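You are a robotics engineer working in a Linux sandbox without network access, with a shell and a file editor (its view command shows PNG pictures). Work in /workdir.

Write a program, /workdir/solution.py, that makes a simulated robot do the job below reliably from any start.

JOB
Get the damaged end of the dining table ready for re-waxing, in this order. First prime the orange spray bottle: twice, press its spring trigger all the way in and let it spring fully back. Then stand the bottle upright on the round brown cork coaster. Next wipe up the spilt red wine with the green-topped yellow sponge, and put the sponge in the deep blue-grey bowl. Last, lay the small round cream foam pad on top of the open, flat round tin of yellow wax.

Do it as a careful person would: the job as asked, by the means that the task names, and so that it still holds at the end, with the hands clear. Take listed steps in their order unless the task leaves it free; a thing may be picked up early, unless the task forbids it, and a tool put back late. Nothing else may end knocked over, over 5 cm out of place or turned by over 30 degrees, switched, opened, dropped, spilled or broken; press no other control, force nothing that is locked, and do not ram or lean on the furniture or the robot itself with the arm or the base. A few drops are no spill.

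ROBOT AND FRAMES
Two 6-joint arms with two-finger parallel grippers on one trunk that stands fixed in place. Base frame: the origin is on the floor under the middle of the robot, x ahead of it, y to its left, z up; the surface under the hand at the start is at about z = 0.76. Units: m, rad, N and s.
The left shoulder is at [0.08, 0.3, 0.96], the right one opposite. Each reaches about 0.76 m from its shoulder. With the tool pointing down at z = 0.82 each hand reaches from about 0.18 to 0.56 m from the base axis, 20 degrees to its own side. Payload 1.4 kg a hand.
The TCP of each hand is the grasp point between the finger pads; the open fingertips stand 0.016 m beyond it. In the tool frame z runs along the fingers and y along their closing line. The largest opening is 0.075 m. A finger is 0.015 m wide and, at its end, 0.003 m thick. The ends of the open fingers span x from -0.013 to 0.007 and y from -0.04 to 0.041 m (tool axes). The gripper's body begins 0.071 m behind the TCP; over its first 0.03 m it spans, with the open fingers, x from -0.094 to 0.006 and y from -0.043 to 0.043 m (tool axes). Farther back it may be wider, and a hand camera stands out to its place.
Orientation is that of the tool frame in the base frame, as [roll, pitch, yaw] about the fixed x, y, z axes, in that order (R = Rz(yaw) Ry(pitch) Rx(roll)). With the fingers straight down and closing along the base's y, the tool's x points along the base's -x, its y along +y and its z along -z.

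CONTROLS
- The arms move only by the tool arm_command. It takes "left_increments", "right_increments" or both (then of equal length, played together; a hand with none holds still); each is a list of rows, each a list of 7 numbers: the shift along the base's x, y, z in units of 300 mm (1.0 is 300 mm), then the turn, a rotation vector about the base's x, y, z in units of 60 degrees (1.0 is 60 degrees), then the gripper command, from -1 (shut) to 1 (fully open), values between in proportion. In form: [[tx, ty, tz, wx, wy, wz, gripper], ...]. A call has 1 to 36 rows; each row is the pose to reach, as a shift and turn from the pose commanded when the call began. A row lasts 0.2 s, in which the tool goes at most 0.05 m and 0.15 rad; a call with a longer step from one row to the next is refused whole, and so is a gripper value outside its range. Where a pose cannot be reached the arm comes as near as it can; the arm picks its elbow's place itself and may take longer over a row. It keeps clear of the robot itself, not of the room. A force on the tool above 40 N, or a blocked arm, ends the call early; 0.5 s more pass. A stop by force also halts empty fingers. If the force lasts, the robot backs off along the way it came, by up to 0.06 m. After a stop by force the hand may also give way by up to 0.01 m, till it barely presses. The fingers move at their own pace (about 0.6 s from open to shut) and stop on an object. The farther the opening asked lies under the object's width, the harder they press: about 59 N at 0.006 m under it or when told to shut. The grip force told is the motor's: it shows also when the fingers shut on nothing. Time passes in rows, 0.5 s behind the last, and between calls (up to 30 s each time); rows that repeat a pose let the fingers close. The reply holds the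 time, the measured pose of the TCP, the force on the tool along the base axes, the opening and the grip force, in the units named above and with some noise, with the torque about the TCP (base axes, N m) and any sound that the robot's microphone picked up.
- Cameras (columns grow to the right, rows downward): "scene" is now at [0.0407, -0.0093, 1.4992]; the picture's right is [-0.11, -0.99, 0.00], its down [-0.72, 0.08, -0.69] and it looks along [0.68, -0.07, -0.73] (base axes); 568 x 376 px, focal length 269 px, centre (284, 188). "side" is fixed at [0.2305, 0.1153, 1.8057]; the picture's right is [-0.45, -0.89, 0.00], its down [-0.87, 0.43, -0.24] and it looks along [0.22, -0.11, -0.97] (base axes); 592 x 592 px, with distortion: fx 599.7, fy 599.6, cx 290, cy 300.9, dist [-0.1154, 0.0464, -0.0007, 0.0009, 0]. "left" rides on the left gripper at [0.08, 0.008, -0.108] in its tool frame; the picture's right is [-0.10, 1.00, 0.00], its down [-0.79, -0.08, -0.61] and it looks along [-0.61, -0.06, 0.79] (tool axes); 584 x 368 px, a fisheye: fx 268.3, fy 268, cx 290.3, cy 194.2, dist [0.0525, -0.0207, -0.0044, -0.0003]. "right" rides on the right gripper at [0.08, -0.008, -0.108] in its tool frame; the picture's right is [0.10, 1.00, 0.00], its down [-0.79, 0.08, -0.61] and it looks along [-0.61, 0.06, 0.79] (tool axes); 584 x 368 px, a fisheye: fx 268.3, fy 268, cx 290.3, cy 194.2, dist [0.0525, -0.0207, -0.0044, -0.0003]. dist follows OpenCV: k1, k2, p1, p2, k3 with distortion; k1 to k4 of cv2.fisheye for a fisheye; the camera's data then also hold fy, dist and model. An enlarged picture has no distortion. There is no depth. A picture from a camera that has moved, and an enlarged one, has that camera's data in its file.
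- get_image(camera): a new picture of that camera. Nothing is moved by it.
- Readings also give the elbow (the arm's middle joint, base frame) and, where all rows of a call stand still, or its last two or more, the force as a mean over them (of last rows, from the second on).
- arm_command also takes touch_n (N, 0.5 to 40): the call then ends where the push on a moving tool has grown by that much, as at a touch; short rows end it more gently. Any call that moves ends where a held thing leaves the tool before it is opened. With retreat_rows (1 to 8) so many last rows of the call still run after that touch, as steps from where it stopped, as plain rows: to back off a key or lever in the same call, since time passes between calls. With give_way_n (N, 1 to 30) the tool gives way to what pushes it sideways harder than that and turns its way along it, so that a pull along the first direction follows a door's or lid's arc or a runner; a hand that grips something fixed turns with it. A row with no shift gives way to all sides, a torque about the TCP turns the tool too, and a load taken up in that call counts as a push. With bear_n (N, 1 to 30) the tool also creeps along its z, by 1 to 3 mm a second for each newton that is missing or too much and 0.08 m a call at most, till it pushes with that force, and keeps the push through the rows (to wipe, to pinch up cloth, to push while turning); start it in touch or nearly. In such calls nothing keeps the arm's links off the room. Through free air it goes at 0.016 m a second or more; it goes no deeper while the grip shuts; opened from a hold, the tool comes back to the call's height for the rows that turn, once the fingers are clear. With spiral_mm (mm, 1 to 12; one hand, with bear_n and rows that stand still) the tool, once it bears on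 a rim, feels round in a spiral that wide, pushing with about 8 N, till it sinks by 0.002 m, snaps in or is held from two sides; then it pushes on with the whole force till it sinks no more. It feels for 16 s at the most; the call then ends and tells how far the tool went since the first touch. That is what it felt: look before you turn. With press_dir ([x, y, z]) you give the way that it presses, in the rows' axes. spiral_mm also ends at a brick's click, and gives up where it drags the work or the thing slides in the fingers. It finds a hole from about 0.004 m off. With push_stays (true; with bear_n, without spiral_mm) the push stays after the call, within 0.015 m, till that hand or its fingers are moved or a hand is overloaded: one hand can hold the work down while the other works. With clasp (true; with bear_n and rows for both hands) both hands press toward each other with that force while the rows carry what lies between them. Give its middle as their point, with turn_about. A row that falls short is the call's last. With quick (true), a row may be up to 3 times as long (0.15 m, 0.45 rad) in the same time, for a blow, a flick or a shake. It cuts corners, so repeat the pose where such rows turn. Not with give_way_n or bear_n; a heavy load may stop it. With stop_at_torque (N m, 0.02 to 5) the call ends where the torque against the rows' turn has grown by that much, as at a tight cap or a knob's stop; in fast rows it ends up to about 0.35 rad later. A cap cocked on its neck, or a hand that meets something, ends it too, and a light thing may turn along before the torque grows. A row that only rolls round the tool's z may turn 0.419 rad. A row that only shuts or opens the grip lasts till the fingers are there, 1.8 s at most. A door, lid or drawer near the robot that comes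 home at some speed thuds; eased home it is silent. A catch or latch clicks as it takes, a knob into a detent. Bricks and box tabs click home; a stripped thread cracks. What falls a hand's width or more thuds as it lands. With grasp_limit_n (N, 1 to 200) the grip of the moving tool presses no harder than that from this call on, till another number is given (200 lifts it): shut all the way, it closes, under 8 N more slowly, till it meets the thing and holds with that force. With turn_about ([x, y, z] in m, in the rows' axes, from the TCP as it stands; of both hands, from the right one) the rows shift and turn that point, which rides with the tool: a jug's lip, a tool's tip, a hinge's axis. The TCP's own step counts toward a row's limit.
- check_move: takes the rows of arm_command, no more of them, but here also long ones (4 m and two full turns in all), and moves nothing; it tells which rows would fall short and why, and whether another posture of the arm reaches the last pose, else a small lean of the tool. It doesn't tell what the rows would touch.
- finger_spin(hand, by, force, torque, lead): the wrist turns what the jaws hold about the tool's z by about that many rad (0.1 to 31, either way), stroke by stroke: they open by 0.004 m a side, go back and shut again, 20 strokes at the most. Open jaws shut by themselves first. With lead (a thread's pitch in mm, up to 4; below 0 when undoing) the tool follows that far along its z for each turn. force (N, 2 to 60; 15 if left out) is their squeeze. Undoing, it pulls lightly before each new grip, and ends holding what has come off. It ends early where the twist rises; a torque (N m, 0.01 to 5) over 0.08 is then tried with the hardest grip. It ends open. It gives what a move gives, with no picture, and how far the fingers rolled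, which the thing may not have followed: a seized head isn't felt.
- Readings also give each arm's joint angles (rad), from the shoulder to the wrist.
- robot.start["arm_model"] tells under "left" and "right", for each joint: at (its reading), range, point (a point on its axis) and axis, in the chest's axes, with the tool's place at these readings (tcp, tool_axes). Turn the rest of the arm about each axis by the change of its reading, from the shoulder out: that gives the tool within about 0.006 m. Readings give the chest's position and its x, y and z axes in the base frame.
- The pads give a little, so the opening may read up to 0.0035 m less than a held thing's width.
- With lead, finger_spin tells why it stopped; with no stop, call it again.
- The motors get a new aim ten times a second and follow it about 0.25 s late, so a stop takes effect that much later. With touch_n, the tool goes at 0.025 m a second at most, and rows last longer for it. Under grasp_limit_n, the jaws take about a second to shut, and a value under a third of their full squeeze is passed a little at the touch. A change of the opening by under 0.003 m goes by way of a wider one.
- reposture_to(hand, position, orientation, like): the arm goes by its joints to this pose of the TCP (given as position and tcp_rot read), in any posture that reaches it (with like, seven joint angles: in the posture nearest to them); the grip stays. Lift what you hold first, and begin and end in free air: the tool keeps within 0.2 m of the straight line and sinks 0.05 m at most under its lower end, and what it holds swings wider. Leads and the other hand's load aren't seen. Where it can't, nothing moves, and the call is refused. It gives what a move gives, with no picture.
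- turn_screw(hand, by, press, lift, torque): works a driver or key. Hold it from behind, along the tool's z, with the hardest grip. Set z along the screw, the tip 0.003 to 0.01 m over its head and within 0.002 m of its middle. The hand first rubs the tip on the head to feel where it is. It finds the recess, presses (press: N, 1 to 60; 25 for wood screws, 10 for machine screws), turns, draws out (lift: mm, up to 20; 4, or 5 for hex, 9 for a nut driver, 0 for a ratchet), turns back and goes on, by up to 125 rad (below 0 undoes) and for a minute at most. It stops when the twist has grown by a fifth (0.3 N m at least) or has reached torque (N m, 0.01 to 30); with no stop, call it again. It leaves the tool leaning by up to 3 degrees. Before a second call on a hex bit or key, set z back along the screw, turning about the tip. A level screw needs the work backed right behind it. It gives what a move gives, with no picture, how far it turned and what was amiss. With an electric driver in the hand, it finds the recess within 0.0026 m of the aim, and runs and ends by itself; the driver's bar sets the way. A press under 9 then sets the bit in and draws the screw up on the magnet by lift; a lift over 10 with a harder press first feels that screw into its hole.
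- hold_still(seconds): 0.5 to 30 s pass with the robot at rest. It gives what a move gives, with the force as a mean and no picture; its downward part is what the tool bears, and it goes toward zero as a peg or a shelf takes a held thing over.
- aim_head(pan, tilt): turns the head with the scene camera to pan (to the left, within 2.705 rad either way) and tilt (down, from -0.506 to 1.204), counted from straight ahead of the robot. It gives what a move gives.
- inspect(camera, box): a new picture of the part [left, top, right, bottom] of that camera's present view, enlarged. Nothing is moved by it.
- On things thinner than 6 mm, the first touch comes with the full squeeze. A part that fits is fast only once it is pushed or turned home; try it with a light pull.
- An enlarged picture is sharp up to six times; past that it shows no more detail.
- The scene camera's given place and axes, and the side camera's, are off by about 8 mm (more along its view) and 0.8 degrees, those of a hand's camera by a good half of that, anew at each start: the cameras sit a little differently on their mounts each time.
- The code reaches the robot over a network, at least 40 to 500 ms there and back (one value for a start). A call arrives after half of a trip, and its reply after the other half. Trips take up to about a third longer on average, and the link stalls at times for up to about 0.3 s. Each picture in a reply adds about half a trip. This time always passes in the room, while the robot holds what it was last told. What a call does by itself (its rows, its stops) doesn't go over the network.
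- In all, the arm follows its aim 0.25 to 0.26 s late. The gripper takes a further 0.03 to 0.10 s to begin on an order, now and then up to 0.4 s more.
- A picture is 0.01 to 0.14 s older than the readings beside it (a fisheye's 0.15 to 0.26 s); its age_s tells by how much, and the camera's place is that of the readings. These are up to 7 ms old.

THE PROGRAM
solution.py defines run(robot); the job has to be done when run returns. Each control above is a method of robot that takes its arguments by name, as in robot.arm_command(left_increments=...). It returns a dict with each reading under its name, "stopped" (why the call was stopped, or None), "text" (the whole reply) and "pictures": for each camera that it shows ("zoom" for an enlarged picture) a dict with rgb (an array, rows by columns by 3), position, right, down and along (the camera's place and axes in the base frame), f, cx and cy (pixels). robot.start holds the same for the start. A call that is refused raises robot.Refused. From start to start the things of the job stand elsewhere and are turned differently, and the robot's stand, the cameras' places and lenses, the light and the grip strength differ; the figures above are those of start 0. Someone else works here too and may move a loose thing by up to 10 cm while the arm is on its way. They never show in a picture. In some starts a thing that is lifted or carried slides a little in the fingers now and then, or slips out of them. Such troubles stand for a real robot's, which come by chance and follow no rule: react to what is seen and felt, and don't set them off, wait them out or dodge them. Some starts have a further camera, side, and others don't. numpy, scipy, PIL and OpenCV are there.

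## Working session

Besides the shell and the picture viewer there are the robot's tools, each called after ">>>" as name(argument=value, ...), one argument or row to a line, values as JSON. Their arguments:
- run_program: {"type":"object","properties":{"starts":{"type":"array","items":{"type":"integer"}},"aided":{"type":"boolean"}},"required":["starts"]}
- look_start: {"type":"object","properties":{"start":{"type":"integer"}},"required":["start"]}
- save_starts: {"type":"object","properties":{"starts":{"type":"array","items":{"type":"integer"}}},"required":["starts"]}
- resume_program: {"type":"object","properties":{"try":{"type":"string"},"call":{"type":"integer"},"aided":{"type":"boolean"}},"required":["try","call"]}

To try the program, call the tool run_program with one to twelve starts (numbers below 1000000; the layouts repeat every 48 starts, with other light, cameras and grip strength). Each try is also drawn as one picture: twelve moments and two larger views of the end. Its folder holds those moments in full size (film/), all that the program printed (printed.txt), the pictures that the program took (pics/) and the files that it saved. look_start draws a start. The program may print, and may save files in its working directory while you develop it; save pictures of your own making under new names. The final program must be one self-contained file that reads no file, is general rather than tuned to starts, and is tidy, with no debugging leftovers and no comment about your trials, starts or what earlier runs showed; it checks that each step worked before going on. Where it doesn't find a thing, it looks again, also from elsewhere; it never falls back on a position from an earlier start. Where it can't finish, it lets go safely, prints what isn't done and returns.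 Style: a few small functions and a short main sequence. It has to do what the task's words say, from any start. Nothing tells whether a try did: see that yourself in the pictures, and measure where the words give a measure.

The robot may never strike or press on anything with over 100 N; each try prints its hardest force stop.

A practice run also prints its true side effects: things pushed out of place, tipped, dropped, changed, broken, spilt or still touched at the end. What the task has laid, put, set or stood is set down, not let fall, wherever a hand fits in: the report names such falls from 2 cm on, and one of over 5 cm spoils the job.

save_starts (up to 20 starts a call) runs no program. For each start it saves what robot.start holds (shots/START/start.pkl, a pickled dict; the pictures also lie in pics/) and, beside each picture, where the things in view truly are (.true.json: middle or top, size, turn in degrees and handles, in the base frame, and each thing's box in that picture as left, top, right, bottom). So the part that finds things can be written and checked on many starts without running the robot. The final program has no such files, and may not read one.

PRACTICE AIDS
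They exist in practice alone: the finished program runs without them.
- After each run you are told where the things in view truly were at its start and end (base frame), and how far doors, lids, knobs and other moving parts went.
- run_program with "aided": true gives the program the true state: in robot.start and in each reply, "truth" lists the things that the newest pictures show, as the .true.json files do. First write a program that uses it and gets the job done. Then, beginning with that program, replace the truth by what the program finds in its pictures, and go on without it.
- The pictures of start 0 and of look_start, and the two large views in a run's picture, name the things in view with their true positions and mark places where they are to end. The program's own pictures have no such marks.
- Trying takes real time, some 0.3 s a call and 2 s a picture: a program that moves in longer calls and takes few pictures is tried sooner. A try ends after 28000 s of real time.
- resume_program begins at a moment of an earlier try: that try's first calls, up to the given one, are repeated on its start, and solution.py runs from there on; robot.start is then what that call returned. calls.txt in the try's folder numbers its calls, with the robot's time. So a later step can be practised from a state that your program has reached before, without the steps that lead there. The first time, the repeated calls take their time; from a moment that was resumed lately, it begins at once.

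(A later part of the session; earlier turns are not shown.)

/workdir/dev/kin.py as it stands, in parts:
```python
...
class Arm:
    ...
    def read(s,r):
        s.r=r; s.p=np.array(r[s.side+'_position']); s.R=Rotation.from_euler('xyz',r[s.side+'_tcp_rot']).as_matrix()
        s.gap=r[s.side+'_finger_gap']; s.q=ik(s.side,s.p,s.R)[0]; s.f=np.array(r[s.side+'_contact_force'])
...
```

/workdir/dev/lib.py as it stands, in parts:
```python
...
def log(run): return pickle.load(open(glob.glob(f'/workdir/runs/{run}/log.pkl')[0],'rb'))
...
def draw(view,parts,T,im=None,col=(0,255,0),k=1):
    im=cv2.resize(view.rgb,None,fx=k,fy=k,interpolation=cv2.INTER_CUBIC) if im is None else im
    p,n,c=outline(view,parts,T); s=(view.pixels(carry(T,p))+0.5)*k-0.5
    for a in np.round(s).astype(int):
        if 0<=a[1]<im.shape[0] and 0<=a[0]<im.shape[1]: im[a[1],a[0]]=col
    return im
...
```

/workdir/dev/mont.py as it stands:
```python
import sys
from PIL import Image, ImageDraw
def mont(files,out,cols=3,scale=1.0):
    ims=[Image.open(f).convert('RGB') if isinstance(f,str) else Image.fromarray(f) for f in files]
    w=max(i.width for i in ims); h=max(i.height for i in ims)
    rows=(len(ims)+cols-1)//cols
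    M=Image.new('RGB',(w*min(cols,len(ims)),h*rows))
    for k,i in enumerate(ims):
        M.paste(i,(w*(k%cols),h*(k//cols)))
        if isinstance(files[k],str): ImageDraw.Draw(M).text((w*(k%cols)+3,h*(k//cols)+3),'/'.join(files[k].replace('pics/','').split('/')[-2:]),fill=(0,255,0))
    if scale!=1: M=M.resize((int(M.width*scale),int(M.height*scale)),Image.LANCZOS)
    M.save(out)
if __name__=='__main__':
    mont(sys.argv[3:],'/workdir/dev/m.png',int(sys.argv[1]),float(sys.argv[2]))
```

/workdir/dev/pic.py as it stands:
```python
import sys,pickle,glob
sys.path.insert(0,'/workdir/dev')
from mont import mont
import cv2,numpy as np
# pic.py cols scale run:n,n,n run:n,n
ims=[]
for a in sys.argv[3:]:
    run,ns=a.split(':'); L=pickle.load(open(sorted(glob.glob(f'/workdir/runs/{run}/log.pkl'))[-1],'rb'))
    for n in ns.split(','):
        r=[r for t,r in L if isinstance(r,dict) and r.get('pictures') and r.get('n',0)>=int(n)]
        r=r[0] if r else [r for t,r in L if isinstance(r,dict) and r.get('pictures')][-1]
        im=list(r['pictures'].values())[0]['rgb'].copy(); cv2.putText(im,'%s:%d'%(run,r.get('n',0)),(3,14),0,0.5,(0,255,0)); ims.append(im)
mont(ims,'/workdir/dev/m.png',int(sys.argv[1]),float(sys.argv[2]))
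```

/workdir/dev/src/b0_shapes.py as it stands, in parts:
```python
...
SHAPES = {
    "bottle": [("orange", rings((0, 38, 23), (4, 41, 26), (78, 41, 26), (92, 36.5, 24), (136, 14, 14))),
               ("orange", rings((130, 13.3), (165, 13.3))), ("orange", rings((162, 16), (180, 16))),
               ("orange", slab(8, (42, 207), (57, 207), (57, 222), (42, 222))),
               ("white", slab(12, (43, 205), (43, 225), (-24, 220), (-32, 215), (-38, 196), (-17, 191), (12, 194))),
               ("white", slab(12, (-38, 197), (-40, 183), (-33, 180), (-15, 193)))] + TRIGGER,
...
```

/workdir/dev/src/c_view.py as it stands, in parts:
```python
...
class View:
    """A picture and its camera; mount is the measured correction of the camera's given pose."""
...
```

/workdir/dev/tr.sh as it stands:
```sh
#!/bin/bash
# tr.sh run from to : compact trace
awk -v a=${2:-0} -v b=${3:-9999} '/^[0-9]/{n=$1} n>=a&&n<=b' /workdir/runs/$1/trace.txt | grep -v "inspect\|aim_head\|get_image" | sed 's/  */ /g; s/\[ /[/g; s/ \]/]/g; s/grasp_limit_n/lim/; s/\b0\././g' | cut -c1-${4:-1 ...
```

```bash
cd /workdir/dev; sed -i "s/s\/grasp_limit_n\/lim\/;/s\/grasp_limit_n\/lim\/; s\/array\/\/g;/" tr.sh; ./tr.sh 010_start2 82 125 | grep -v "search\|>track" | head -40; ./tr.sh 010_start2 125 230 | grep "bowl\|wipe R\|#.*bring\|grip\|follow" | grep -v search | head -30; grep -n "wipe>close_up\|spill>close_up" ../runs/010_start{2,4}/trace.txt | cut -c1-60
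```

```text
82 113.6 reach_for>reach_for>travel R n36 d[61.9 448.7 -194.4] p[.373 .147 1.21] F[.3 -3.6 1.1] gap .0745/.1 
83 116.4 reach_for>reach_for>travel R n10 d[17.4 53. -297.5] p[.389 .202 .915] F[-2. -3.6 -.3] gap .0745/.0 
 # track bottle (([-.003, -.003, -.]), ([-.007, .009, -.007])) [-.001 -.002 -.001] .415 .555
86 118.5 reach_for>settle>line R n2 d[15.5 -2.3 -4.4] p[.403 .2 .911] F[-1.9 -4.6 2.3] gap .0745/.0 
 # track bottle (([-.001, . , .001]), ([-.004, .014, .001])) [.001 .001 .001] .425 .554
89 121.3 reach_for>settle>line R n5 d[36.6 1.4 .] p[.439 .201 .912] F[-4.5 -8.9 1.8] gap .0745/.0 
90 123.7 prime_bottle>jaws R n2 d[. -. -.] p[.441 .199 .911] F[-4.5 -8.8 3.] gap .0554/11.9 lim=17 !! ['heard: click']
 T trig 14.2
 T bot [.443, .196, .872] -89.0 0
91 124.9 prime_bottle>jaws R n2 d[-. -. -.] p[.441 .199 .912] F[-1.8 -2.9 .1] gap .0526/13.7 lim=17
 T trig 19.3
92 126.5 prime_bottle>jaws R n2 d[. -. -.] p[.442 .198 .911] F[-1.4 -1.5 1.1] gap .0523/14.8 lim=17
 T trig 20.0
 T bot [.443, .196, .872] -90.0 0
 # press .052 True
94 127.9 prime_bottle>jaws R n2 d[. -. .] p[.442 .201 .911] F[-1.1 -1.5 1.1] gap .0749/.1 lim=200
 T trig -.0
 T bot [.442, .193, .872] -85.0 0
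 # track bottle (([-.005, . , .]), ([-. , .002, .008])) [-.004 . .] .224 .269
97 130.1 withdraw>jaws R n2 d[. -. .] p[.442 .201 .911] F[-.4 -1.7 .1] gap .0749/.1 lim=200
98 131.8 withdraw>line R n5 d[-50. -.6 .] p[.394 .201 .898] F[2.5 6.3 -2.3] gap .0749/.0 
 # travel 20 .019
99 139.8 withdraw>travel R n36 d[4. -441.4 502.5] p[.394 -.24 1.411] F[1.2 2.2 4.2] gap .0749/.1 
100 142.4 withdraw>travel R n10 d[-85.5 -58.8 -6.3] p[.31 -.301 1.407] F[.9 1.9 2.] gap .0749/.1 
 # direct [.085 inf]
 # grip bottle left 16 [[-.112 .367 1.487 1.125 .683 1.312]]
 # travel 4 .028
108 155.0 pick_up>reach_for>travel L n36 d[110.4 -82.9 -320.2] p[.42 .217 1.086] F[2.7 . 3.5] gap .0749/.1 
109 156.6 pick_up>reach_for>travel L n4 d[18.4 -.5 -77.3] p[.44 .215 1.007] F[-1.1 .4 -.4] gap .0749/.1 
 # track bottle (([-.014, -.002, -.001]), ([.008, .016, .059])) [-.011 -.004 -.001] .353 .729
112 158.8 withdraw>jaws L n2 d[. . -.] p[.44 .215 1.007] F[-1.5 -.5 -.5] gap .0749/.1 lim=200
113 160.4 withdraw>line L n5 d[17.8 33.3 39.5] p[.456 .25 1.047] F[-6.6 -.8 -3.8] gap .0749/.0 
 # travel 0 .045
114 168.4 withdraw>travel L n36 d[-133.1 49.2 349.3] p[.326 .298 1.395] F[-.1 -1.7 2.3] gap .0749/.2 
115 169.4 withdraw>travel L n2 d[-13.6 .9 8.6] p[.312 .299 1.403] F[.3 .5 3.1] gap .0749/.1 
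 # direct [10.661 8.674]
 # relay 5.512 [.434 -.006 .76]
 # grip sponge right 17 [[.743 1.079 .96 1.101 .001 -.987]]
 # bring .108 .804 [[.756 1.009 1.105 1.028 -. -1.338]]
148 207.9 reach_for>bring>follow R n5 d[-3. 2. -5.4] p[.434 -.008 .796] F[4.6 5.3 -.9] gap .0417/7.7 
 # grip sponge left 94 [[-.611 .646 1.921 -.072 .288 .362]]
 # bring 14.6 .795 [[-.521 .422 2.347 -.309 -.166 -.2]]
173 245.4 wipe>bring>follow L n9 d[-16.5 118.4 1.1] p[.409 .119 .797] F[1.4 -1.6 -1.9] gap .0413/7.4 
 # bring 28.047 .84 [[-.521 .422 2.347 -.309 -.166 -.2]]
183 256.1 wipe>bring>follow L n10 d[85.6 -85.9 -40.6] p[.432 .113 .824] F[-.5 -.1 2.9] gap .0413/6.9 
 # bring 31.718 .861 [[-.583 .444 2.287 -.201 -.361 -.467]]
193 267.7 wipe>bring>follow L n10 d[57.8 -80.6 -64.8] p[.406 .121 .8] F[.5 1.2 3.6] gap .0413/7.0 
 # bring 30.653 .861 [[-.583 .444 2.287 -.201 -.361 -.467]]
203 280.6 wipe>bring>follow L n10 d[60.5 -74.5 -65.3] p[.408 .123 .8] F[-1.5 1.3 3.9] gap .0413/7.1 
 # bring 3.352 .889 [[-.994 .989 1.19 .32 -.295 -.371]]
212 296.5 wipe>bring>follow L n22 d[61.8 -367.8 30.3] p[.411 -.168 .896] F[-4.6 7.8 -1.4] gap .0413/7.1 
 T bowl [.408, -.176, .803] 93.0 1
 T bowl [.395, -.169, .803] 91.0 0
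 # grip pad left 234 [[-.574 1.241 .834 .282 -.035 -.035]]
../runs/010_start2/trace.txt:56:42  find_spill>close_up>view
../runs/010_start2/trace.txt:179:118  find_spill>close_up>vi
../runs/010_start2/trace.txt:282:182  wipe>close_up>view ins
../runs/010_start2/trace.txt:303:192  wipe>close_up>view ins
../runs/010_start2/trace.txt:322:202  wipe>close_up>view ins
../runs/010_start2/trace.txt:338:211  wipe>close_up>view ins
../runs/010_start4/trace.txt:45:36  find_spill>close_up>view
../runs/010_start4/trace.txt:211:139  find_spill>close_up>vi
../runs/010_start4/trace.txt:262:173  wipe>close_up>view ins
../runs/010_start4/trace.txt:278:182  wipe>close_up>view ins
../runs/010_start4/trace.txt:297:193  wipe>close_up>view ins
../runs/010_start4/trace.txt:312:202  wipe>close_up>view ins
```

```bash
cd /workdir/dev; cat > trk.py <<'E'
exec(open('/workdir/dev/lib.py').read())
# trk.py cols run:n,n  -> overlays of tracked poses (green seen, red guess), hidden parts darkened
ims=[]
for a in sys.argv[2:]:
    run,ns=a.split(':'); L=log(run); M=[r for t,r in L if t=='mounts'][0]
    for n in ns.split(','):
        i=[i for i,(t,r) in enumerate(L) if t=='track' and L[i-1][1]['n']>=int(n)][0]
        name,side,place,seen,op=L[i][1]; v=View(L[i-1][1]['pictures'][side],M[1+(side=='right')])
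        im=np.uint8(v.rgb*(0.7+0.3*op[...,None])+(1-op[...,None])*[0,0,50]); draw(v,SHAPES[name],place,im,(255,0,0)); draw(v,SHAPES[name],seen,im); ims.append(im)
mont(ims,'/workdir/dev/m1.png',int(sys.argv[1]),1)
E
python3 trk.py 3 010_start2:84,88,95,110,50 010_start4:80; python3 pic.py 5 0.6 010_start2:118,182,192,202,211 010_start4:139,173,182,193,202
```

```text
(no output)
```

View /workdir/dev/m.png

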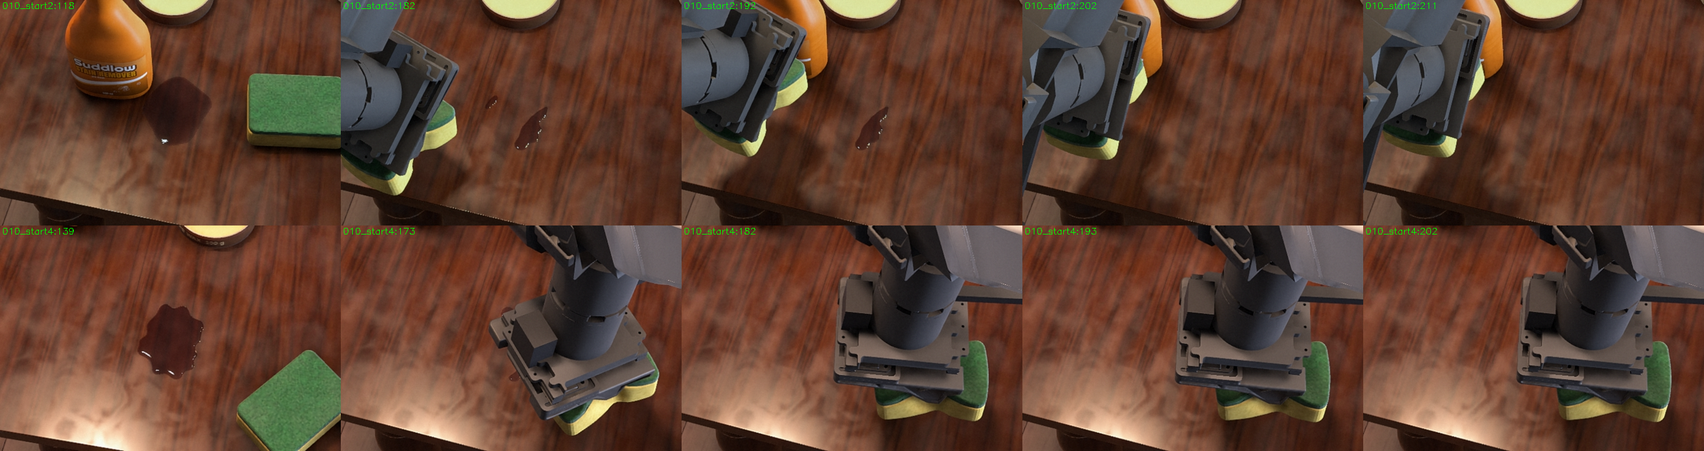

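View /workdir/dev/m1.png

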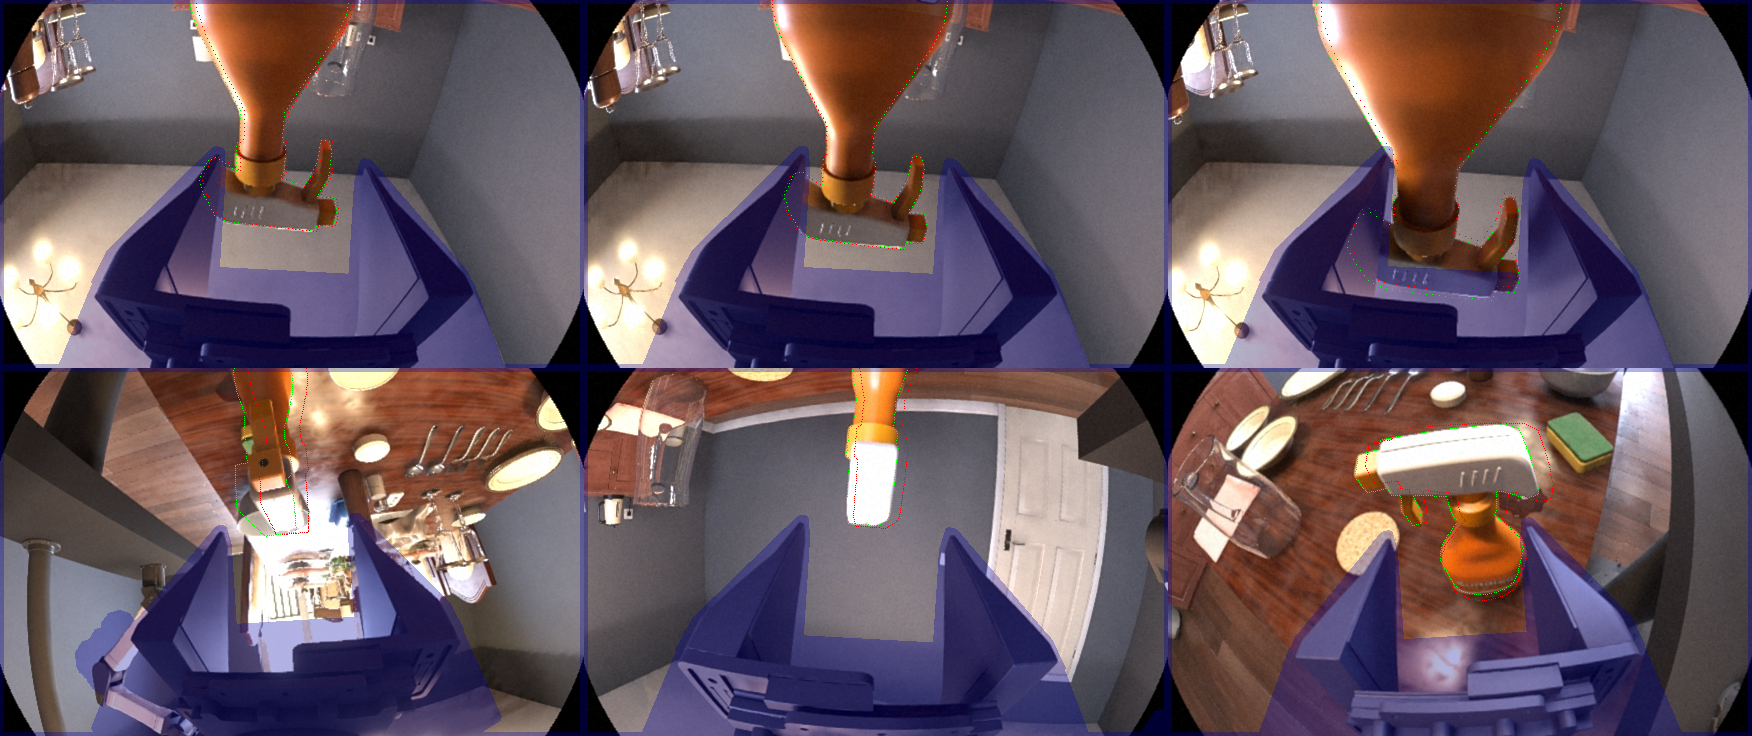

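```bash
cd /workdir/dev; wc -l src/*; cat src/a_geom.py src/b0_shapes.py src/b_arm.py
```

```text
   55 src/a_geom.py
   57 src/b0_shapes.py
  129 src/b_arm.py
   64 src/c_view.py
   59 src/d_calib.py
   72 src/e_fit.py
   39 src/f_spot.py
  142 src/g_scene.py
  122 src/h_plan.py
   94 src/i_handle.py
   65 src/j_steps.py
  898 total
"""Ready the table's end for waxing: prime and park the spray bottle, wipe up the wine, lay the pad on the wax."""
import itertools

import cv2
import numpy as np
from scipy import ndimage
from scipy.optimize import least_squares
from scipy.spatial import cKDTree
from scipy.spatial.transform import Rotation

TABLE = 0.76
OPEN = 0.075


class Trouble(Exception):
    """A step did not work out; it may be tried again."""


# ---------------------------------------------------------------- poses (4 x 4 matrices, or stacks of them)

def pose(place=(0, 0, 0), axes=np.eye(3)):
    T = np.zeros(np.broadcast_shapes(np.shape(place)[:-1], np.shape(axes)[:-2]) + (4, 4))
    T[..., :3, :3], T[..., :3, 3], T[..., 3, 3] = axes, place, 1
    return T


def shift(x=0.0, y=0.0, z=0.0):
    return pose(np.stack(np.broadcast_arrays(x, y, z), -1))


def turn(axis, angle):
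    return pose(axes=Rotation.from_rotvec(np.multiply.outer(angle, np.eye(3)["xyz".index(axis)])).as_matrix())


def nudge(six):
    return pose(six[:3], cv2.Rodrigues(np.array(six[3:], float))[0])


def carry(T, points):
    return np.asarray(points) @ T[:3, :3].T + T[:3, 3]


def between(A, B):
    """Shift and rotation vector, in base axes, that lead from pose A to pose B."""
    spin = Rotation.from_matrix(B[..., :3, :3] @ np.swapaxes(A[..., :3, :3], -1, -2))
    return B[..., :3, 3] - A[..., :3, 3], spin.as_rotvec()


def length(vectors):
    return np.linalg.norm(vectors, axis=-1)


inverse = np.linalg.inv


# ---------------------------------------------------------------- the things: coloured convex parts, origin at the foot

def rings(*levels):
    """Points on level rings (z, radius) or ovals (z, half length, half width)."""
    a = np.arange(36) * np.pi / 18
    return np.vstack([np.c_[radii[0] * np.cos(a), radii[-1] * np.sin(a), 0 * a + z] for z, *radii in levels]) / 1000


def slab(half_width, *profile):
    return np.array([(x, y, z) for x, z in profile for y in (-half_width, half_width)]) / 1000


FINGER_FACE = [("any", [(0, 16), (1.3, 16), (2, 14.5), (6.2, -12), (0.5, -14)]),
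               ("any", [(0.5, -10), (6.2, -12), (22, -50), (2.5, -50)]), ("", [(0, -48), (26, -48), (26, -61), (0, -61)])]


def fingers(gap):
    """The faces that the fingers turn to the hand's camera."""
    return [(colour, np.array([(6.5, side * (500 * gap + y), z) for y, z in face]) / 1000)
            for colour, face in FINGER_FACE for side in (1, -1)]


def hand_bodies(gap):
    """Convex bodies that cover the fingers and their rail."""
    finger = np.array([(x, 500 * gap + y, z) for z, far, thick in ((17, -6, 3), (-54, -66, 24), (-66, -80, 24))
                       for x in (7, far) for y in (-0.5, thick)]) / 1000
    return finger, finger * (1, -1, 1), slab(max(45, 500 * gap + 24), (7, -59), (7, -100), (-94, -59), (-94, -100))


CORNERS = np.array([(x, y, 0) for x in (-1, 1) for y in (-1, 1)])
PIVOT = shift(0.035, 0, 0.203)
TRIGGER = [("orange", slab(6, (31, 201), (39, 201), (46, 178), (38.5, 176))),
           ("orange", slab(6, (38.5, 179), (46, 179), (44.5, 158), (39, 158)))]
SHAPES = {
    "bottle": [("orange", rings((0, 38, 23), (4, 41, 26), (78, 41, 26), (92, 36.5, 24), (136, 14, 14))),
               ("orange", rings((130, 13.3), (165, 13.3))), ("orange", rings((162, 16), (180, 16))),
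               ("orange", slab(8, (42, 207), (57, 207), (57, 222), (42, 222))),
               ("white", slab(12, (43, 205), (43, 225), (-24, 220), (-32, 215), (-38, 196), (-17, 191), (12, 194))),
               ("white", slab(12, (-38, 197), (-40, 183), (-33, 180), (-15, 193)))] + TRIGGER,
    "sponge": [("green", np.vstack([rings((24, 7), (30, 7), (32, 5)) + c * (0.04, 0.025, 0) for c in CORNERS]))],
    "tin": [("wax", rings((21, 43)))],
    "coaster": [("cork", rings((6, 49.5)))],
    "pad": [("white", rings((0, 28.5), (3, 32.5), (21, 32.5), (24, 28.5)))],
    "bowl": [("grey", rings((0, 36), (12, 50), (25, 62), (40, 71), (60, 75.5), (85, 80)))],
}
LOAD_BALLS = {"bottle": np.array([(x, 0, z, 27) for x in (-15, 15) for z in (20, 65)] + [(0, 0, 120, 25), (30, 0, 200, 27), (-15, 0, 200, 27)]) / 1000,
              "sponge": np.array([(x, y, 16, 17) for x in (-31, 0, 31) for y in (-16, 16)]) / 1000,
              "pad": np.c_[rings((12, 21))[::6], [0.013] * 6]}
BLOBS = {"bottle": ("orange", 0.08, 0.042), "sponge": ("green", 0.03, 0.036), "tin": ("wax", 0.021, 0.043),
         "coaster": ("cork", 0.006, 0.05), "pad": ("white", 0.022, 0.03), "bowl": ("grey", 0.07, 0.078),
         "spill": ("not wood", 0, 0.028)}
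COLOURS = {"orange": ((10, 185, 45), (26, 255, 255)), "green": ((30, 35, 25), (90, 255, 255)),
           "wax": ((16, 45, 140), (36, 215, 255)), "cork": ((10, 45, 110), (32, 185, 255)),
           "white": ((0, 0, 90), (180, 105, 255)), "grey": ((0, 0, 45), (180, 90, 245)),
           "not wood": ((14, 0, 0), (160, 255, 255)), "any": ((0, 0, 0), (180, 255, 255))}


# ---------------------------------------------------------------- the arm

UPPER_ARM, FOREARM, WRIST, ELBOW_KINK = 0.264, 0.2523, 0.0739, 0.24
TOOL = np.array([0.044, 0, 0.1665])
JOINT_LOW = np.array([-2.3, -1.45, 0.40, -1.51, -1.42, -2.0])
JOINT_HIGH = np.array([2.3, 2.0, 2.9, 1.51, 1.42, 2.0])
REST = np.array([0, -0.8, 1.95, -0.2, 0, 0])
FINGER_BALLS = np.array([(0, -1, 11, 5), (1, 0, -2, 5), (-13, 0, -2, 5), (0, 4, -20, 6), (-15, 4, -20, 6), (-30, 4, -20, 6),
                         (-3, 9, -38, 9), (-22, 9, -38, 9), (-43, 7, -38, 9), (-5, 12, -55, 12), (-25, 12, -57, 12),
                         (-45, 12, -59, 12), (-68, 10, -62, 12)]) / 1000
HAND_BALLS = np.array([(x, y, -82, 17) for x in (-8, -44, -80) for y in (-28, 0, 28)] + [
    (-44, 0, -115, 36), (-44, 0, -160, 40), (15, 0, -124, 12), (40, 0, -124, 12), (65, 0, -124, 12)]) / 1000
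JOINT_BALLS = [np.array([[0, 0, z, r] for z, r in link]) for link in (
    [(0.135, 0.04), (0.2, 0.04), (0.264, 0.05)],
    [(0.06, 0.055), (0.11, 0.045), (0.16, 0.04), (0.21, 0.04), (0.252, 0.042)])]


def frames(base, q):
    """Frames of upper arm, forearm, wrist and tool for rows of joint angles."""
    q = np.atleast_2d(q)
    upper = pose(base) @ turn("z", q[:, 0]) @ shift(x=0.02) @ turn("y", q[:, 1])
    fore = upper @ shift(z=UPPER_ARM) @ turn("y", q[:, 2] - ELBOW_KINK)
    wrist = fore @ shift(z=FOREARM) @ turn("y", q[:, 3] + ELBOW_KINK) @ shift(z=WRIST)
    return upper, fore, wrist, wrist @ turn("x", q[:, 4]) @ turn("z", q[:, 5]) @ pose(TOOL)


def joints(base, tools):
    tools = np.reshape(tools, (-1, 4, 4))
    x, y, z = (tools[:, :3, 3] - tools[:, :3, :3] @ TOOL - base).T
    yaw = np.arctan2(y, x)
    R = turn("z", -yaw) @ tools
    pitch = np.arctan2(R[:, 0, 2], R[:, 2, 2]) % (2 * np.pi)
    out, up = np.hypot(x, y) - 0.02 - WRIST * np.sin(pitch), z - WRIST * np.cos(pitch)
    bend = np.arccos(np.clip((out ** 2 + up ** 2 - UPPER_ARM ** 2 - FOREARM ** 2) / (2 * UPPER_ARM * FOREARM), -1, 1))
    lean = np.arctan2(out, up) - np.arctan2(FOREARM * np.sin(bend), UPPER_ARM + FOREARM * np.cos(bend))
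    return np.stack([yaw, lean, bend + ELBOW_KINK, pitch - lean - bend - ELBOW_KINK,
                     -np.arcsin(np.clip(R[:, 1, 2], -1, 1)), np.arctan2(R[:, 1, 0], R[:, 1, 1])], 1)


def joint_room(q):
    return np.minimum(q - JOINT_LOW, JOINT_HIGH - q).min(-1)


def within_limits(q):
    """The nearest posture that the joints allow."""
    short = np.maximum(JOINT_LOW[2] - q[..., 2:3], 0)
    return np.clip(q + short * np.array([0, -0.49, 1, -0.51, 0, 0]), JOINT_LOW, JOINT_HIGH)


def place_balls(poses, balls):
    centres = np.einsum("nij,kj->nki", poses[:, :3, :3], balls[:, :3]) + poses[:, None, :3, 3]
    return np.concatenate([centres, np.broadcast_to(balls[:, 3:], centres.shape[:2] + (1,))], -1)


def straight(corners, step):
    """Poses along straight lines from corner to corner, without the first."""
    legs = []
    for start, goal in zip(corners, corners[1:]):
        move, spin = between(start, goal)
        count = int(max(length(move) / step, length(spin) / min(0.12, 6 * step))) + 1
        part = np.arange(1, count + 1)[:, None] / count
        legs.append(pose(start[:3, 3] + part * move, Rotation.from_rotvec(part * spin).as_matrix() @ start[:3, :3]))
    return np.concatenate(legs)


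class Arm:
    def __init__(self, robot, side):
        self.robot, self.side = robot, side
        self.base = np.array([0.06, 0.3 if side == "left" else -0.3, 0.96])
        self.note(robot.start)
        self.aim, self.opening, self.heard = self.tool, self.gap, ""
        self.mount = np.eye(4)
        self.held = self.grip = None

    def note(self, reply):
        read = lambda key: reply[f"{self.side}_{key}"]
        self.tool = pose(read("position"), Rotation.from_euler("xyz", read("tcp_rot")).as_matrix())
        self.q = joints(self.base, self.tool)[0]
        self.gap, self.squeeze = read("finger_gap"), read("grasp_force")

    def balls(self, q):
        """Balls (x, y, z, radius) that cover the arm, fingertips first, for each row of joint angles."""
        upper, fore, wrist, tool = frames(self.base, q)
        finger = FINGER_BALLS + [0, self.gap / 2, 0, 0]
        camera = [0.091, 0.03 * self.base[1], -0.122, 0.016]
        hand = np.vstack([np.hstack([finger, finger * [1, -1, 1, 1]]).reshape(-1, 4), HAND_BALLS, camera])
        parts = zip((tool, wrist, upper, fore), (hand, np.array([[-0.035, 0, 0, 0.04]]), *JOINT_BALLS))
        return np.concatenate([place_balls(*part) for part in parts], 1)

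    def play(self, poses, **options):
        """Go through the poses, or as near to them as the joints allow."""
        poses = straight([self.aim, *frames(self.base, within_limits(joints(self.base, poses)))[3]], 0.045)
        for first in range(0, len(poses), 36):
            part = poses[first:first + 36]
            move, spin = between(self.aim, part)
            rows = np.c_[move / 0.3, spin / (np.pi / 3), np.full(len(part), np.clip(2 * self.opening / OPEN - 1, -1, 1))]
            reply = self.robot.arm_command(**{f"{self.side}_increments": rows.tolist()}, **options)
            self.note(reply)
            self.aim, self.heard = self.tool if reply["stopped"] else part[-1], self.heard + reply["text"]
            if reply["stopped"]:
                raise Trouble(f"the {self.side} arm was stopped: {reply['stopped']}")

    def line(self, goal, step=0.02, **options):
        self.play(straight([self.aim, goal], step), **options)

    def follow(self, path):
        """Go along a path that begins at the tool, with the aim leading it by as much as it does now."""
        lead = joints(self.base, self.aim)[0] - self.q
        self.play(frames(self.base, within_limits(joints(self.base, path)) + lead)[3])

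    def settle(self, goal, within=0.0015, step=0.015):
        """The soft joints stop short, so the aim is corrected until the readings meet the goal."""
        for gain in (1, 0.8, 0.8, 0.7, 0.6, 0.6):
            move, spin = between(self.tool, goal)
            if length(move) < within and length(spin) < 0.03:
                break
            spin = spin if gain == 1 else spin * (length(spin) > 0.03)
            self.line(pose(self.aim[:3, 3] + gain * move, Rotation.from_rotvec(spin).as_matrix() @ self.aim[:3, :3]), step)

    def jaws(self, opening, force=200):
        """Open or shut the fingers and wait until they stand still."""
        self.opening = opening
        for _ in range(6):
            before = self.gap
            self.play([self.aim] * 2, grasp_limit_n=force)
            if min(abs(self.gap - before), abs(self.gap - opening) / 3) < 0.0006:
                break
```

```bash
cd /workdir/dev; cat src/c_view.py src/d_calib.py src/e_fit.py src/f_spot.py
```

```text
# ---------------------------------------------------------------- pictures

BALL = Rotation.create_group("I").apply([0, 0, 1])


class View:
    """A picture and its camera; mount is the measured correction of the camera's given pose."""

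    def __init__(self, picture, mount=np.eye(4)):
        self.rgb = picture["rgb"]
        self.given = pose(picture["position"], np.stack([picture[k] for k in ("right", "down", "along")], 1))
        self.pose = self.given @ mount
        self.focal = np.array([picture["f"], picture.get("fy", picture["f"])])
        self.centre = np.array([picture["cx"], picture["cy"]]) - 0.5
        self.fisheye = np.r_[picture["dist"][::-1], 1] if picture.get("model") == "fisheye" else None
        self.smooth = cv2.GaussianBlur(self.rgb, (0, 0), 0.8)
        self.lab = cv2.cvtColor(np.float32(self.smooth / 255), cv2.COLOR_RGB2Lab)
        self.open = np.pad(np.ones(np.subtract(self.rgb.shape[:2], 8), np.float32), 4)

    def pixels(self, points):
        local = (np.asarray(points) - self.pose[:3, 3]) @ self.pose[:3, :3]
        if self.fisheye is None:
            return self.centre + self.focal * local[..., :2] / np.maximum(local[..., 2:], 0.01)
        off = length(local[..., :2])[..., None] + 1e-9
        angle = np.minimum(np.arctan2(off, local[..., 2:]), 1.5)
        return self.centre + self.focal * local[..., :2] / off * angle * np.polyval(self.fisheye, angle ** 2)

    def rays(self, pixels):
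        """Directions, in the camera's axes, of pixels of an undistorted picture."""
        flat = (np.asarray(pixels) - self.centre) / self.focal
        return np.concatenate([flat, np.ones_like(flat[..., :1])], -1)

    def colours(self, points):
        return sample(self.rgb, self.pixels(points))

    def mask(self, colour):
        return np.float32(cv2.inRange(cv2.cvtColor(self.smooth, cv2.COLOR_RGB2HSV), *COLOURS[colour]) / 255)

    def hide(self, points, margin=2):
        """Mark what lies behind a convex body as unseen."""
        hull = cv2.convexHull(np.int32(np.clip(self.pixels(points), -2e4, 2e4)))
        cv2.fillConvexPoly(self.open, hull, 0)
        cv2.polylines(self.open, [hull], True, 0, 2 * margin)

    def hide_balls(self, balls):
        for ball in balls[length(balls[:, :3] - self.pose[:3, 3]) > balls[:, 3] + 0.03]:
            self.hide(ball[:3] + ball[3] * BALL)


def sample(image, pixels):
    return cv2.remap(image, pixels.astype(np.float32), None, cv2.INTER_LINEAR)


def on_level(camera, rays, z=TABLE):
    rays = rays @ camera[:3, :3].T
    return camera[:3, 3] + rays * (z - camera[2, 3]) / rays[..., 2:]


def level_grid(middle, half, step, z=TABLE):
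    """Points of a level square, laid out as a picture from above with the robot at its lower edge."""
    steps = np.arange(half, -half, -step)
    return np.stack(np.broadcast_arrays(middle[0] + steps[:, None], middle[1] + steps, z), -1)


# ---------------------------------------------------------------- what views from several head poses tell

def calibrate_head(views, middle):
    """The correction of the head camera's pose under which all views agree on the grain of the table."""
    grid = level_grid(middle, 0.5, 0.002)
    sift = cv2.SIFT_create(contrastThreshold=0.004, edgeThreshold=12)
    marks, pairs = [], []
    for view in views:
        grey = cv2.cvtColor(view.colours(grid), cv2.COLOR_RGB2GRAY)
        keys, looks = sift.detectAndCompute(np.uint8(16 * np.sqrt(grey)), cv2.erode(np.uint8(grey > 0), np.ones((21, 21))))
        marks.append((view, grid[0, 0] - 0.002 * np.array([(k.pt[1], k.pt[0], 0) for k in keys]), looks))
    for (a, spots_a, looks_a), (b, spots_b, looks_b) in itertools.combinations(marks, 2):
        i, j = np.array([(m.queryIdx, m.trainIdx) for m in cv2.BFMatcher(crossCheck=True).match(looks_a, looks_b)]).T
        near = length(spots_a[i] - spots_b[j]) < 0.07
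        pairs.append((a.given, a.rays(a.pixels(spots_a[i[near]])), b.given, b.rays(b.pixels(spots_b[j[near]]))))

    def misfit(six):
        out = [six / [8, 8, 12, 14, 14, 14]]
        for A, rays_a, B, rays_b in pairs:
            gap = on_level(A @ nudge(six), rays_a) - on_level(B @ nudge(six), rays_b)
            x, y = (A[:2, 3] - B[:2, 3]) / length(A[:2, 3] - B[:2, 3])
            out.append((gap[:, :2] @ [[x, -y], [y, x]]).ravel())
        return np.concatenate(out)

    six = np.zeros(6)
    for scale in (0.01, 0.002, 0.0006):
        six = least_squares(misfit, six, loss="cauchy", f_scale=scale).x
    return nudge(six)


def agreement(views, points):
    """How well the views agree on the fine pattern at each point of a level grid."""
    blur = lambda image, width: cv2.GaussianBlur(image, (0, 0), width)
    patterns, seen = [], []
    for view in views:
        pixels = view.pixels(points)
        image = np.sqrt(np.float32(sample(view.rgb, pixels)))
        seen.append(blur(sample(view.open, pixels), 2.5) > 0.97)
        patterns.append((blur(image, 0.6) - blur(image, 2.5)) * seen[-1][..., None])
    own = sum(pattern ** 2 for pattern in patterns).sum(-1)
    shared = (sum(patterns) ** 2).sum(-1) - own
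    count = np.float32(sum(seen))
    return blur(shared, 2) / (blur(own * (count - 1), 2) + 0.05) * (count > 2)


def measure_relief(views, middle):
    """Points on whatever stands above the table: each line of sight ends at the height where the views agree best."""
    ground = level_grid(middle, 0.66, 0.003)
    eye = np.mean([view.pose[:3, 3] for view in views], 0)
    raised = lambda height: ground + (eye - ground) * height / (eye[2] - TABLE)
    heights = np.r_[-0.76, -0.5, -0.3, -0.2, -0.1, -0.05, np.arange(-0.02, 0.305, 0.01), 0.33, 0.37, 0.42]
    scores = np.array([agreement(views, raised(height)) for height in heights])
    above = (heights > 0.015) & (heights < 0.305)
    best = scores[above].max(0)
    sure = ndimage.binary_opening((best > 0.6) & (1 - best < 0.6 * (1 - scores[~above].max(0))))
    tops = raised(heights[scores.argmax(0)][..., None])[sure]
    return tops[cKDTree(tops).query(tops, [25])[0][:, 0] < 0.015]


# ---------------------------------------------------------------- fitting a shape's outline to a picture

def outline(view, parts, place, count=260):
    """Points on the shape's silhouette (in its own frame), their outward normals in the picture, and their colours."""
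    eye = carry(inverse(place), view.pose[:3, 3])
    sight = np.vstack([points for _, points in parts]).mean(0) - eye
    axes = Rotation.align_vectors([sight], [[0, 0, 1]])[0].as_matrix()
    flatten = lambda points: np.float32(1000 * (points - eye) @ axes[:, :2] / ((points - eye) @ axes[:, 2:]))
    loops = [points[cv2.convexHull(flatten(points), returnPoints=False)[:, 0]] for _, points in parts]
    hulls = [flatten(loop) for loop in loops]
    spacing = cv2.arcLength(cv2.convexHull(np.vstack(hulls)), True) / count
    found = []
    for (colour, _), loop, hull in zip(parts, loops, hulls):
        loop = np.vstack([loop, loop[:1]])
        way = np.r_[0, np.cumsum(length(np.diff(flatten(loop), axis=0)))]
        marks = np.arange(spacing / 2, way[-1] - spacing / 4, spacing)
        here, ahead = (np.stack([np.interp(m, way, c) for c in loop.T], 1) for m in (marks, marks + spacing / 4))
        found += [(p, a, colour) for p, a, spot in zip(here, ahead, flatten(here).tolist())
                  if colour and all(cv2.pointPolygonTest(other, spot, False) < 0 for other in hulls if other is not hull)]
    points, ahead, colours = map(np.array, zip(*found))
    along = view.pixels(carry(place, ahead)) - view.pixels(carry(place, points))
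    return points, along[:, ::-1] * (1, -1) / (length(along)[:, None] + 1e-9), colours


def edginess(view, spots, normals, colours, width):
    """How much each spot (outline point by trial) looks like the border of something of that colour."""
    normals = normals[:, None]
    step = length(sample(view.lab, spots - width * normals) - sample(view.lab, spots + width * normals))
    inside, outside = np.zeros((2,) + step.shape)
    for colour in set(colours):
        own, mask = colours == colour, view.mask(colour)
        inside[own], outside[own] = (sample(mask, (spots + side * (width + 1.5) * normals)[own]) for side in (-1, 1))
    return np.sqrt(step) * (0.25 + inside) * (1.6 - 0.7 * outside) / 2 * sample(view.open, spots)


def slide(view, parts, place, reach):
    """Score and pose for the best shift of the shape across the line of sight, within reach."""
    points, normals, colours = outline(view, parts, place, 130)
    points = carry(place, points)
    across = Rotation.align_vectors([points.mean(0) - view.pose[:3, 3]], [[0, 0, 1]])[0].as_matrix()[:, :2]
    shifts = np.array(list(itertools.product(np.linspace(-reach, reach, 41), repeat=2))) @ across.T
    trials = view.pixels(points[:, None] + shifts)
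    width = max(1.5, length(trials[:, 1] - trials[:, 0]).mean(), np.ptp(trials[:, 0], axis=0).max() / 90)
    score = np.minimum(edginess(view, trials, normals, colours, width), 5).sum(0)
    score *= (1 - 0.15 * (length(shifts) / reach) ** 2) / (sample(view.open, trials).sum(0) + 0.15 * len(points))
    return score.max(), pose(shifts[score.argmax()]) @ place


def fit(view, parts, guesses, spread, reach):
    """The shape's pose, near one of the guesses by spread (xyz, angles); the share of its outline that matches, and is seen."""
    _, slid, guess = max(((*slide(view, parts, guess, reach), guess) for guess in guesses), key=lambda trial: trial[0])
    points = outline(view, parts, slid)[0]
    middle, spots = pose(carry(guess, points).mean(0)), view.pixels(carry(slid, points))
    placed = lambda x: middle @ nudge(x * spread) @ inverse(middle) @ guess
    seen_at = lambda x: view.pixels(carry(placed(x), points))
    x = least_squares(lambda x: np.r_[(seen_at(x) - spots).ravel() / 20, x], np.zeros(6)).x
    grain = max(1, np.ptp(spots, axis=0).min() / 110)
    for span in np.array([8, 6, 4, 3, 3]) * grain:
        points, normals, colours = outline(view, parts, placed(x))
        offsets = np.linspace(-span, span, 31)
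        trials = seen_at(x)[:, None] + offsets[:, None] * normals[:, None]
        edges = edginess(view, trials, normals, colours, 1.0) * (1 - 0.25 * (offsets / span) ** 2)
        spots = trials[np.arange(len(points)), edges.argmax(1)]
        seen = sample(view.open, trials).min(1) > 0.5
        weights = np.clip(edges.max(1) / 3, 0, 1) * seen
        gaps = lambda x: ((seen_at(x) - spots) * normals).sum(1) / grain
        weights = weights / np.hypot(1, 3 * gaps(x) * grain / span)
        x = least_squares(lambda x: np.r_[gaps(x) * weights / 3, x], x).x
    matched = seen & (abs(gaps(x)) < 1.5) & (edges.max(1) > 1.3)
    return placed(x), matched.sum() / (seen.sum() + 5), seen.mean()




# ---------------------------------------------------------------- spotting things in a wide picture

def blob_peaks(grid, values, seen, radius, least_seen):
    """Places of the grid where a disc of that radius stands out from its surroundings, best first."""
    step = grid[0, 0, 0] - grid[1, 0, 0]

    def mean_within(size):
        disc = np.float32(cv2.getStructuringElement(cv2.MORPH_ELLIPSE, (2 * round(size / step) + 1,) * 2))
        total, weight = (cv2.filter2D(layer, -1, disc / disc.sum()) for layer in (values * seen, seen))
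        return total / np.maximum(weight, 0.01), abs(weight)

    inner, weight = mean_within(0.9 * radius)
    patch, patch_weight = mean_within(0.014)
    ring = (radius + 0.028) / step * np.exp(2j * np.pi * np.arange(12) / 12)
    outer = np.sort([np.roll(np.where(patch_weight > 0.5, patch, -9), (round(r.real), round(r.imag)), (0, 1)) for r in ring], 0)
    valid = (np.minimum((outer > -9).mean(0), weight) > least_seen) & (outer[-6] > -9)
    score = (inner - outer[-6:].mean(0)) * weight ** 0.3 * valid
    score[np.hypot(grid[..., 0] - 0.06, abs(grid[..., 1]) - 0.3) > 0.86] = 0
    labels, count = ndimage.label((score > 0.97 * ndimage.maximum_filter(score, round(0.08 / step))) & (score > 0.1))
    peaks = [(score[labels == k].max(), grid[labels == k].mean(0)) for k in range(1, count + 1)]
    return sorted(peaks, key=lambda peak: -peak[0])[:6]


def spot(view, name, middle, half, step=0.004):
    """Likely places of a thing, by its colour, with their scores."""
    colour, height, radius = BLOBS[name]
    grid = level_grid(middle, half, step, TABLE + height)
    pixels = view.pixels(grid)
    seen, coloured = sample(view.open, pixels), sample(view.mask(colour), pixels)
    if name == "spill":
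        return blob_peaks(grid, wininess(view.colours(grid)), seen * (1 - coloured), radius, 0.7)
    return blob_peaks(grid, coloured, seen, radius, 0.15)


def wininess(rgb):
    """Wine darkens the wood and takes most of its green."""
    return np.log(rgb + np.float32(6)) @ np.float32([0.6, -2.3, 1.2])
```

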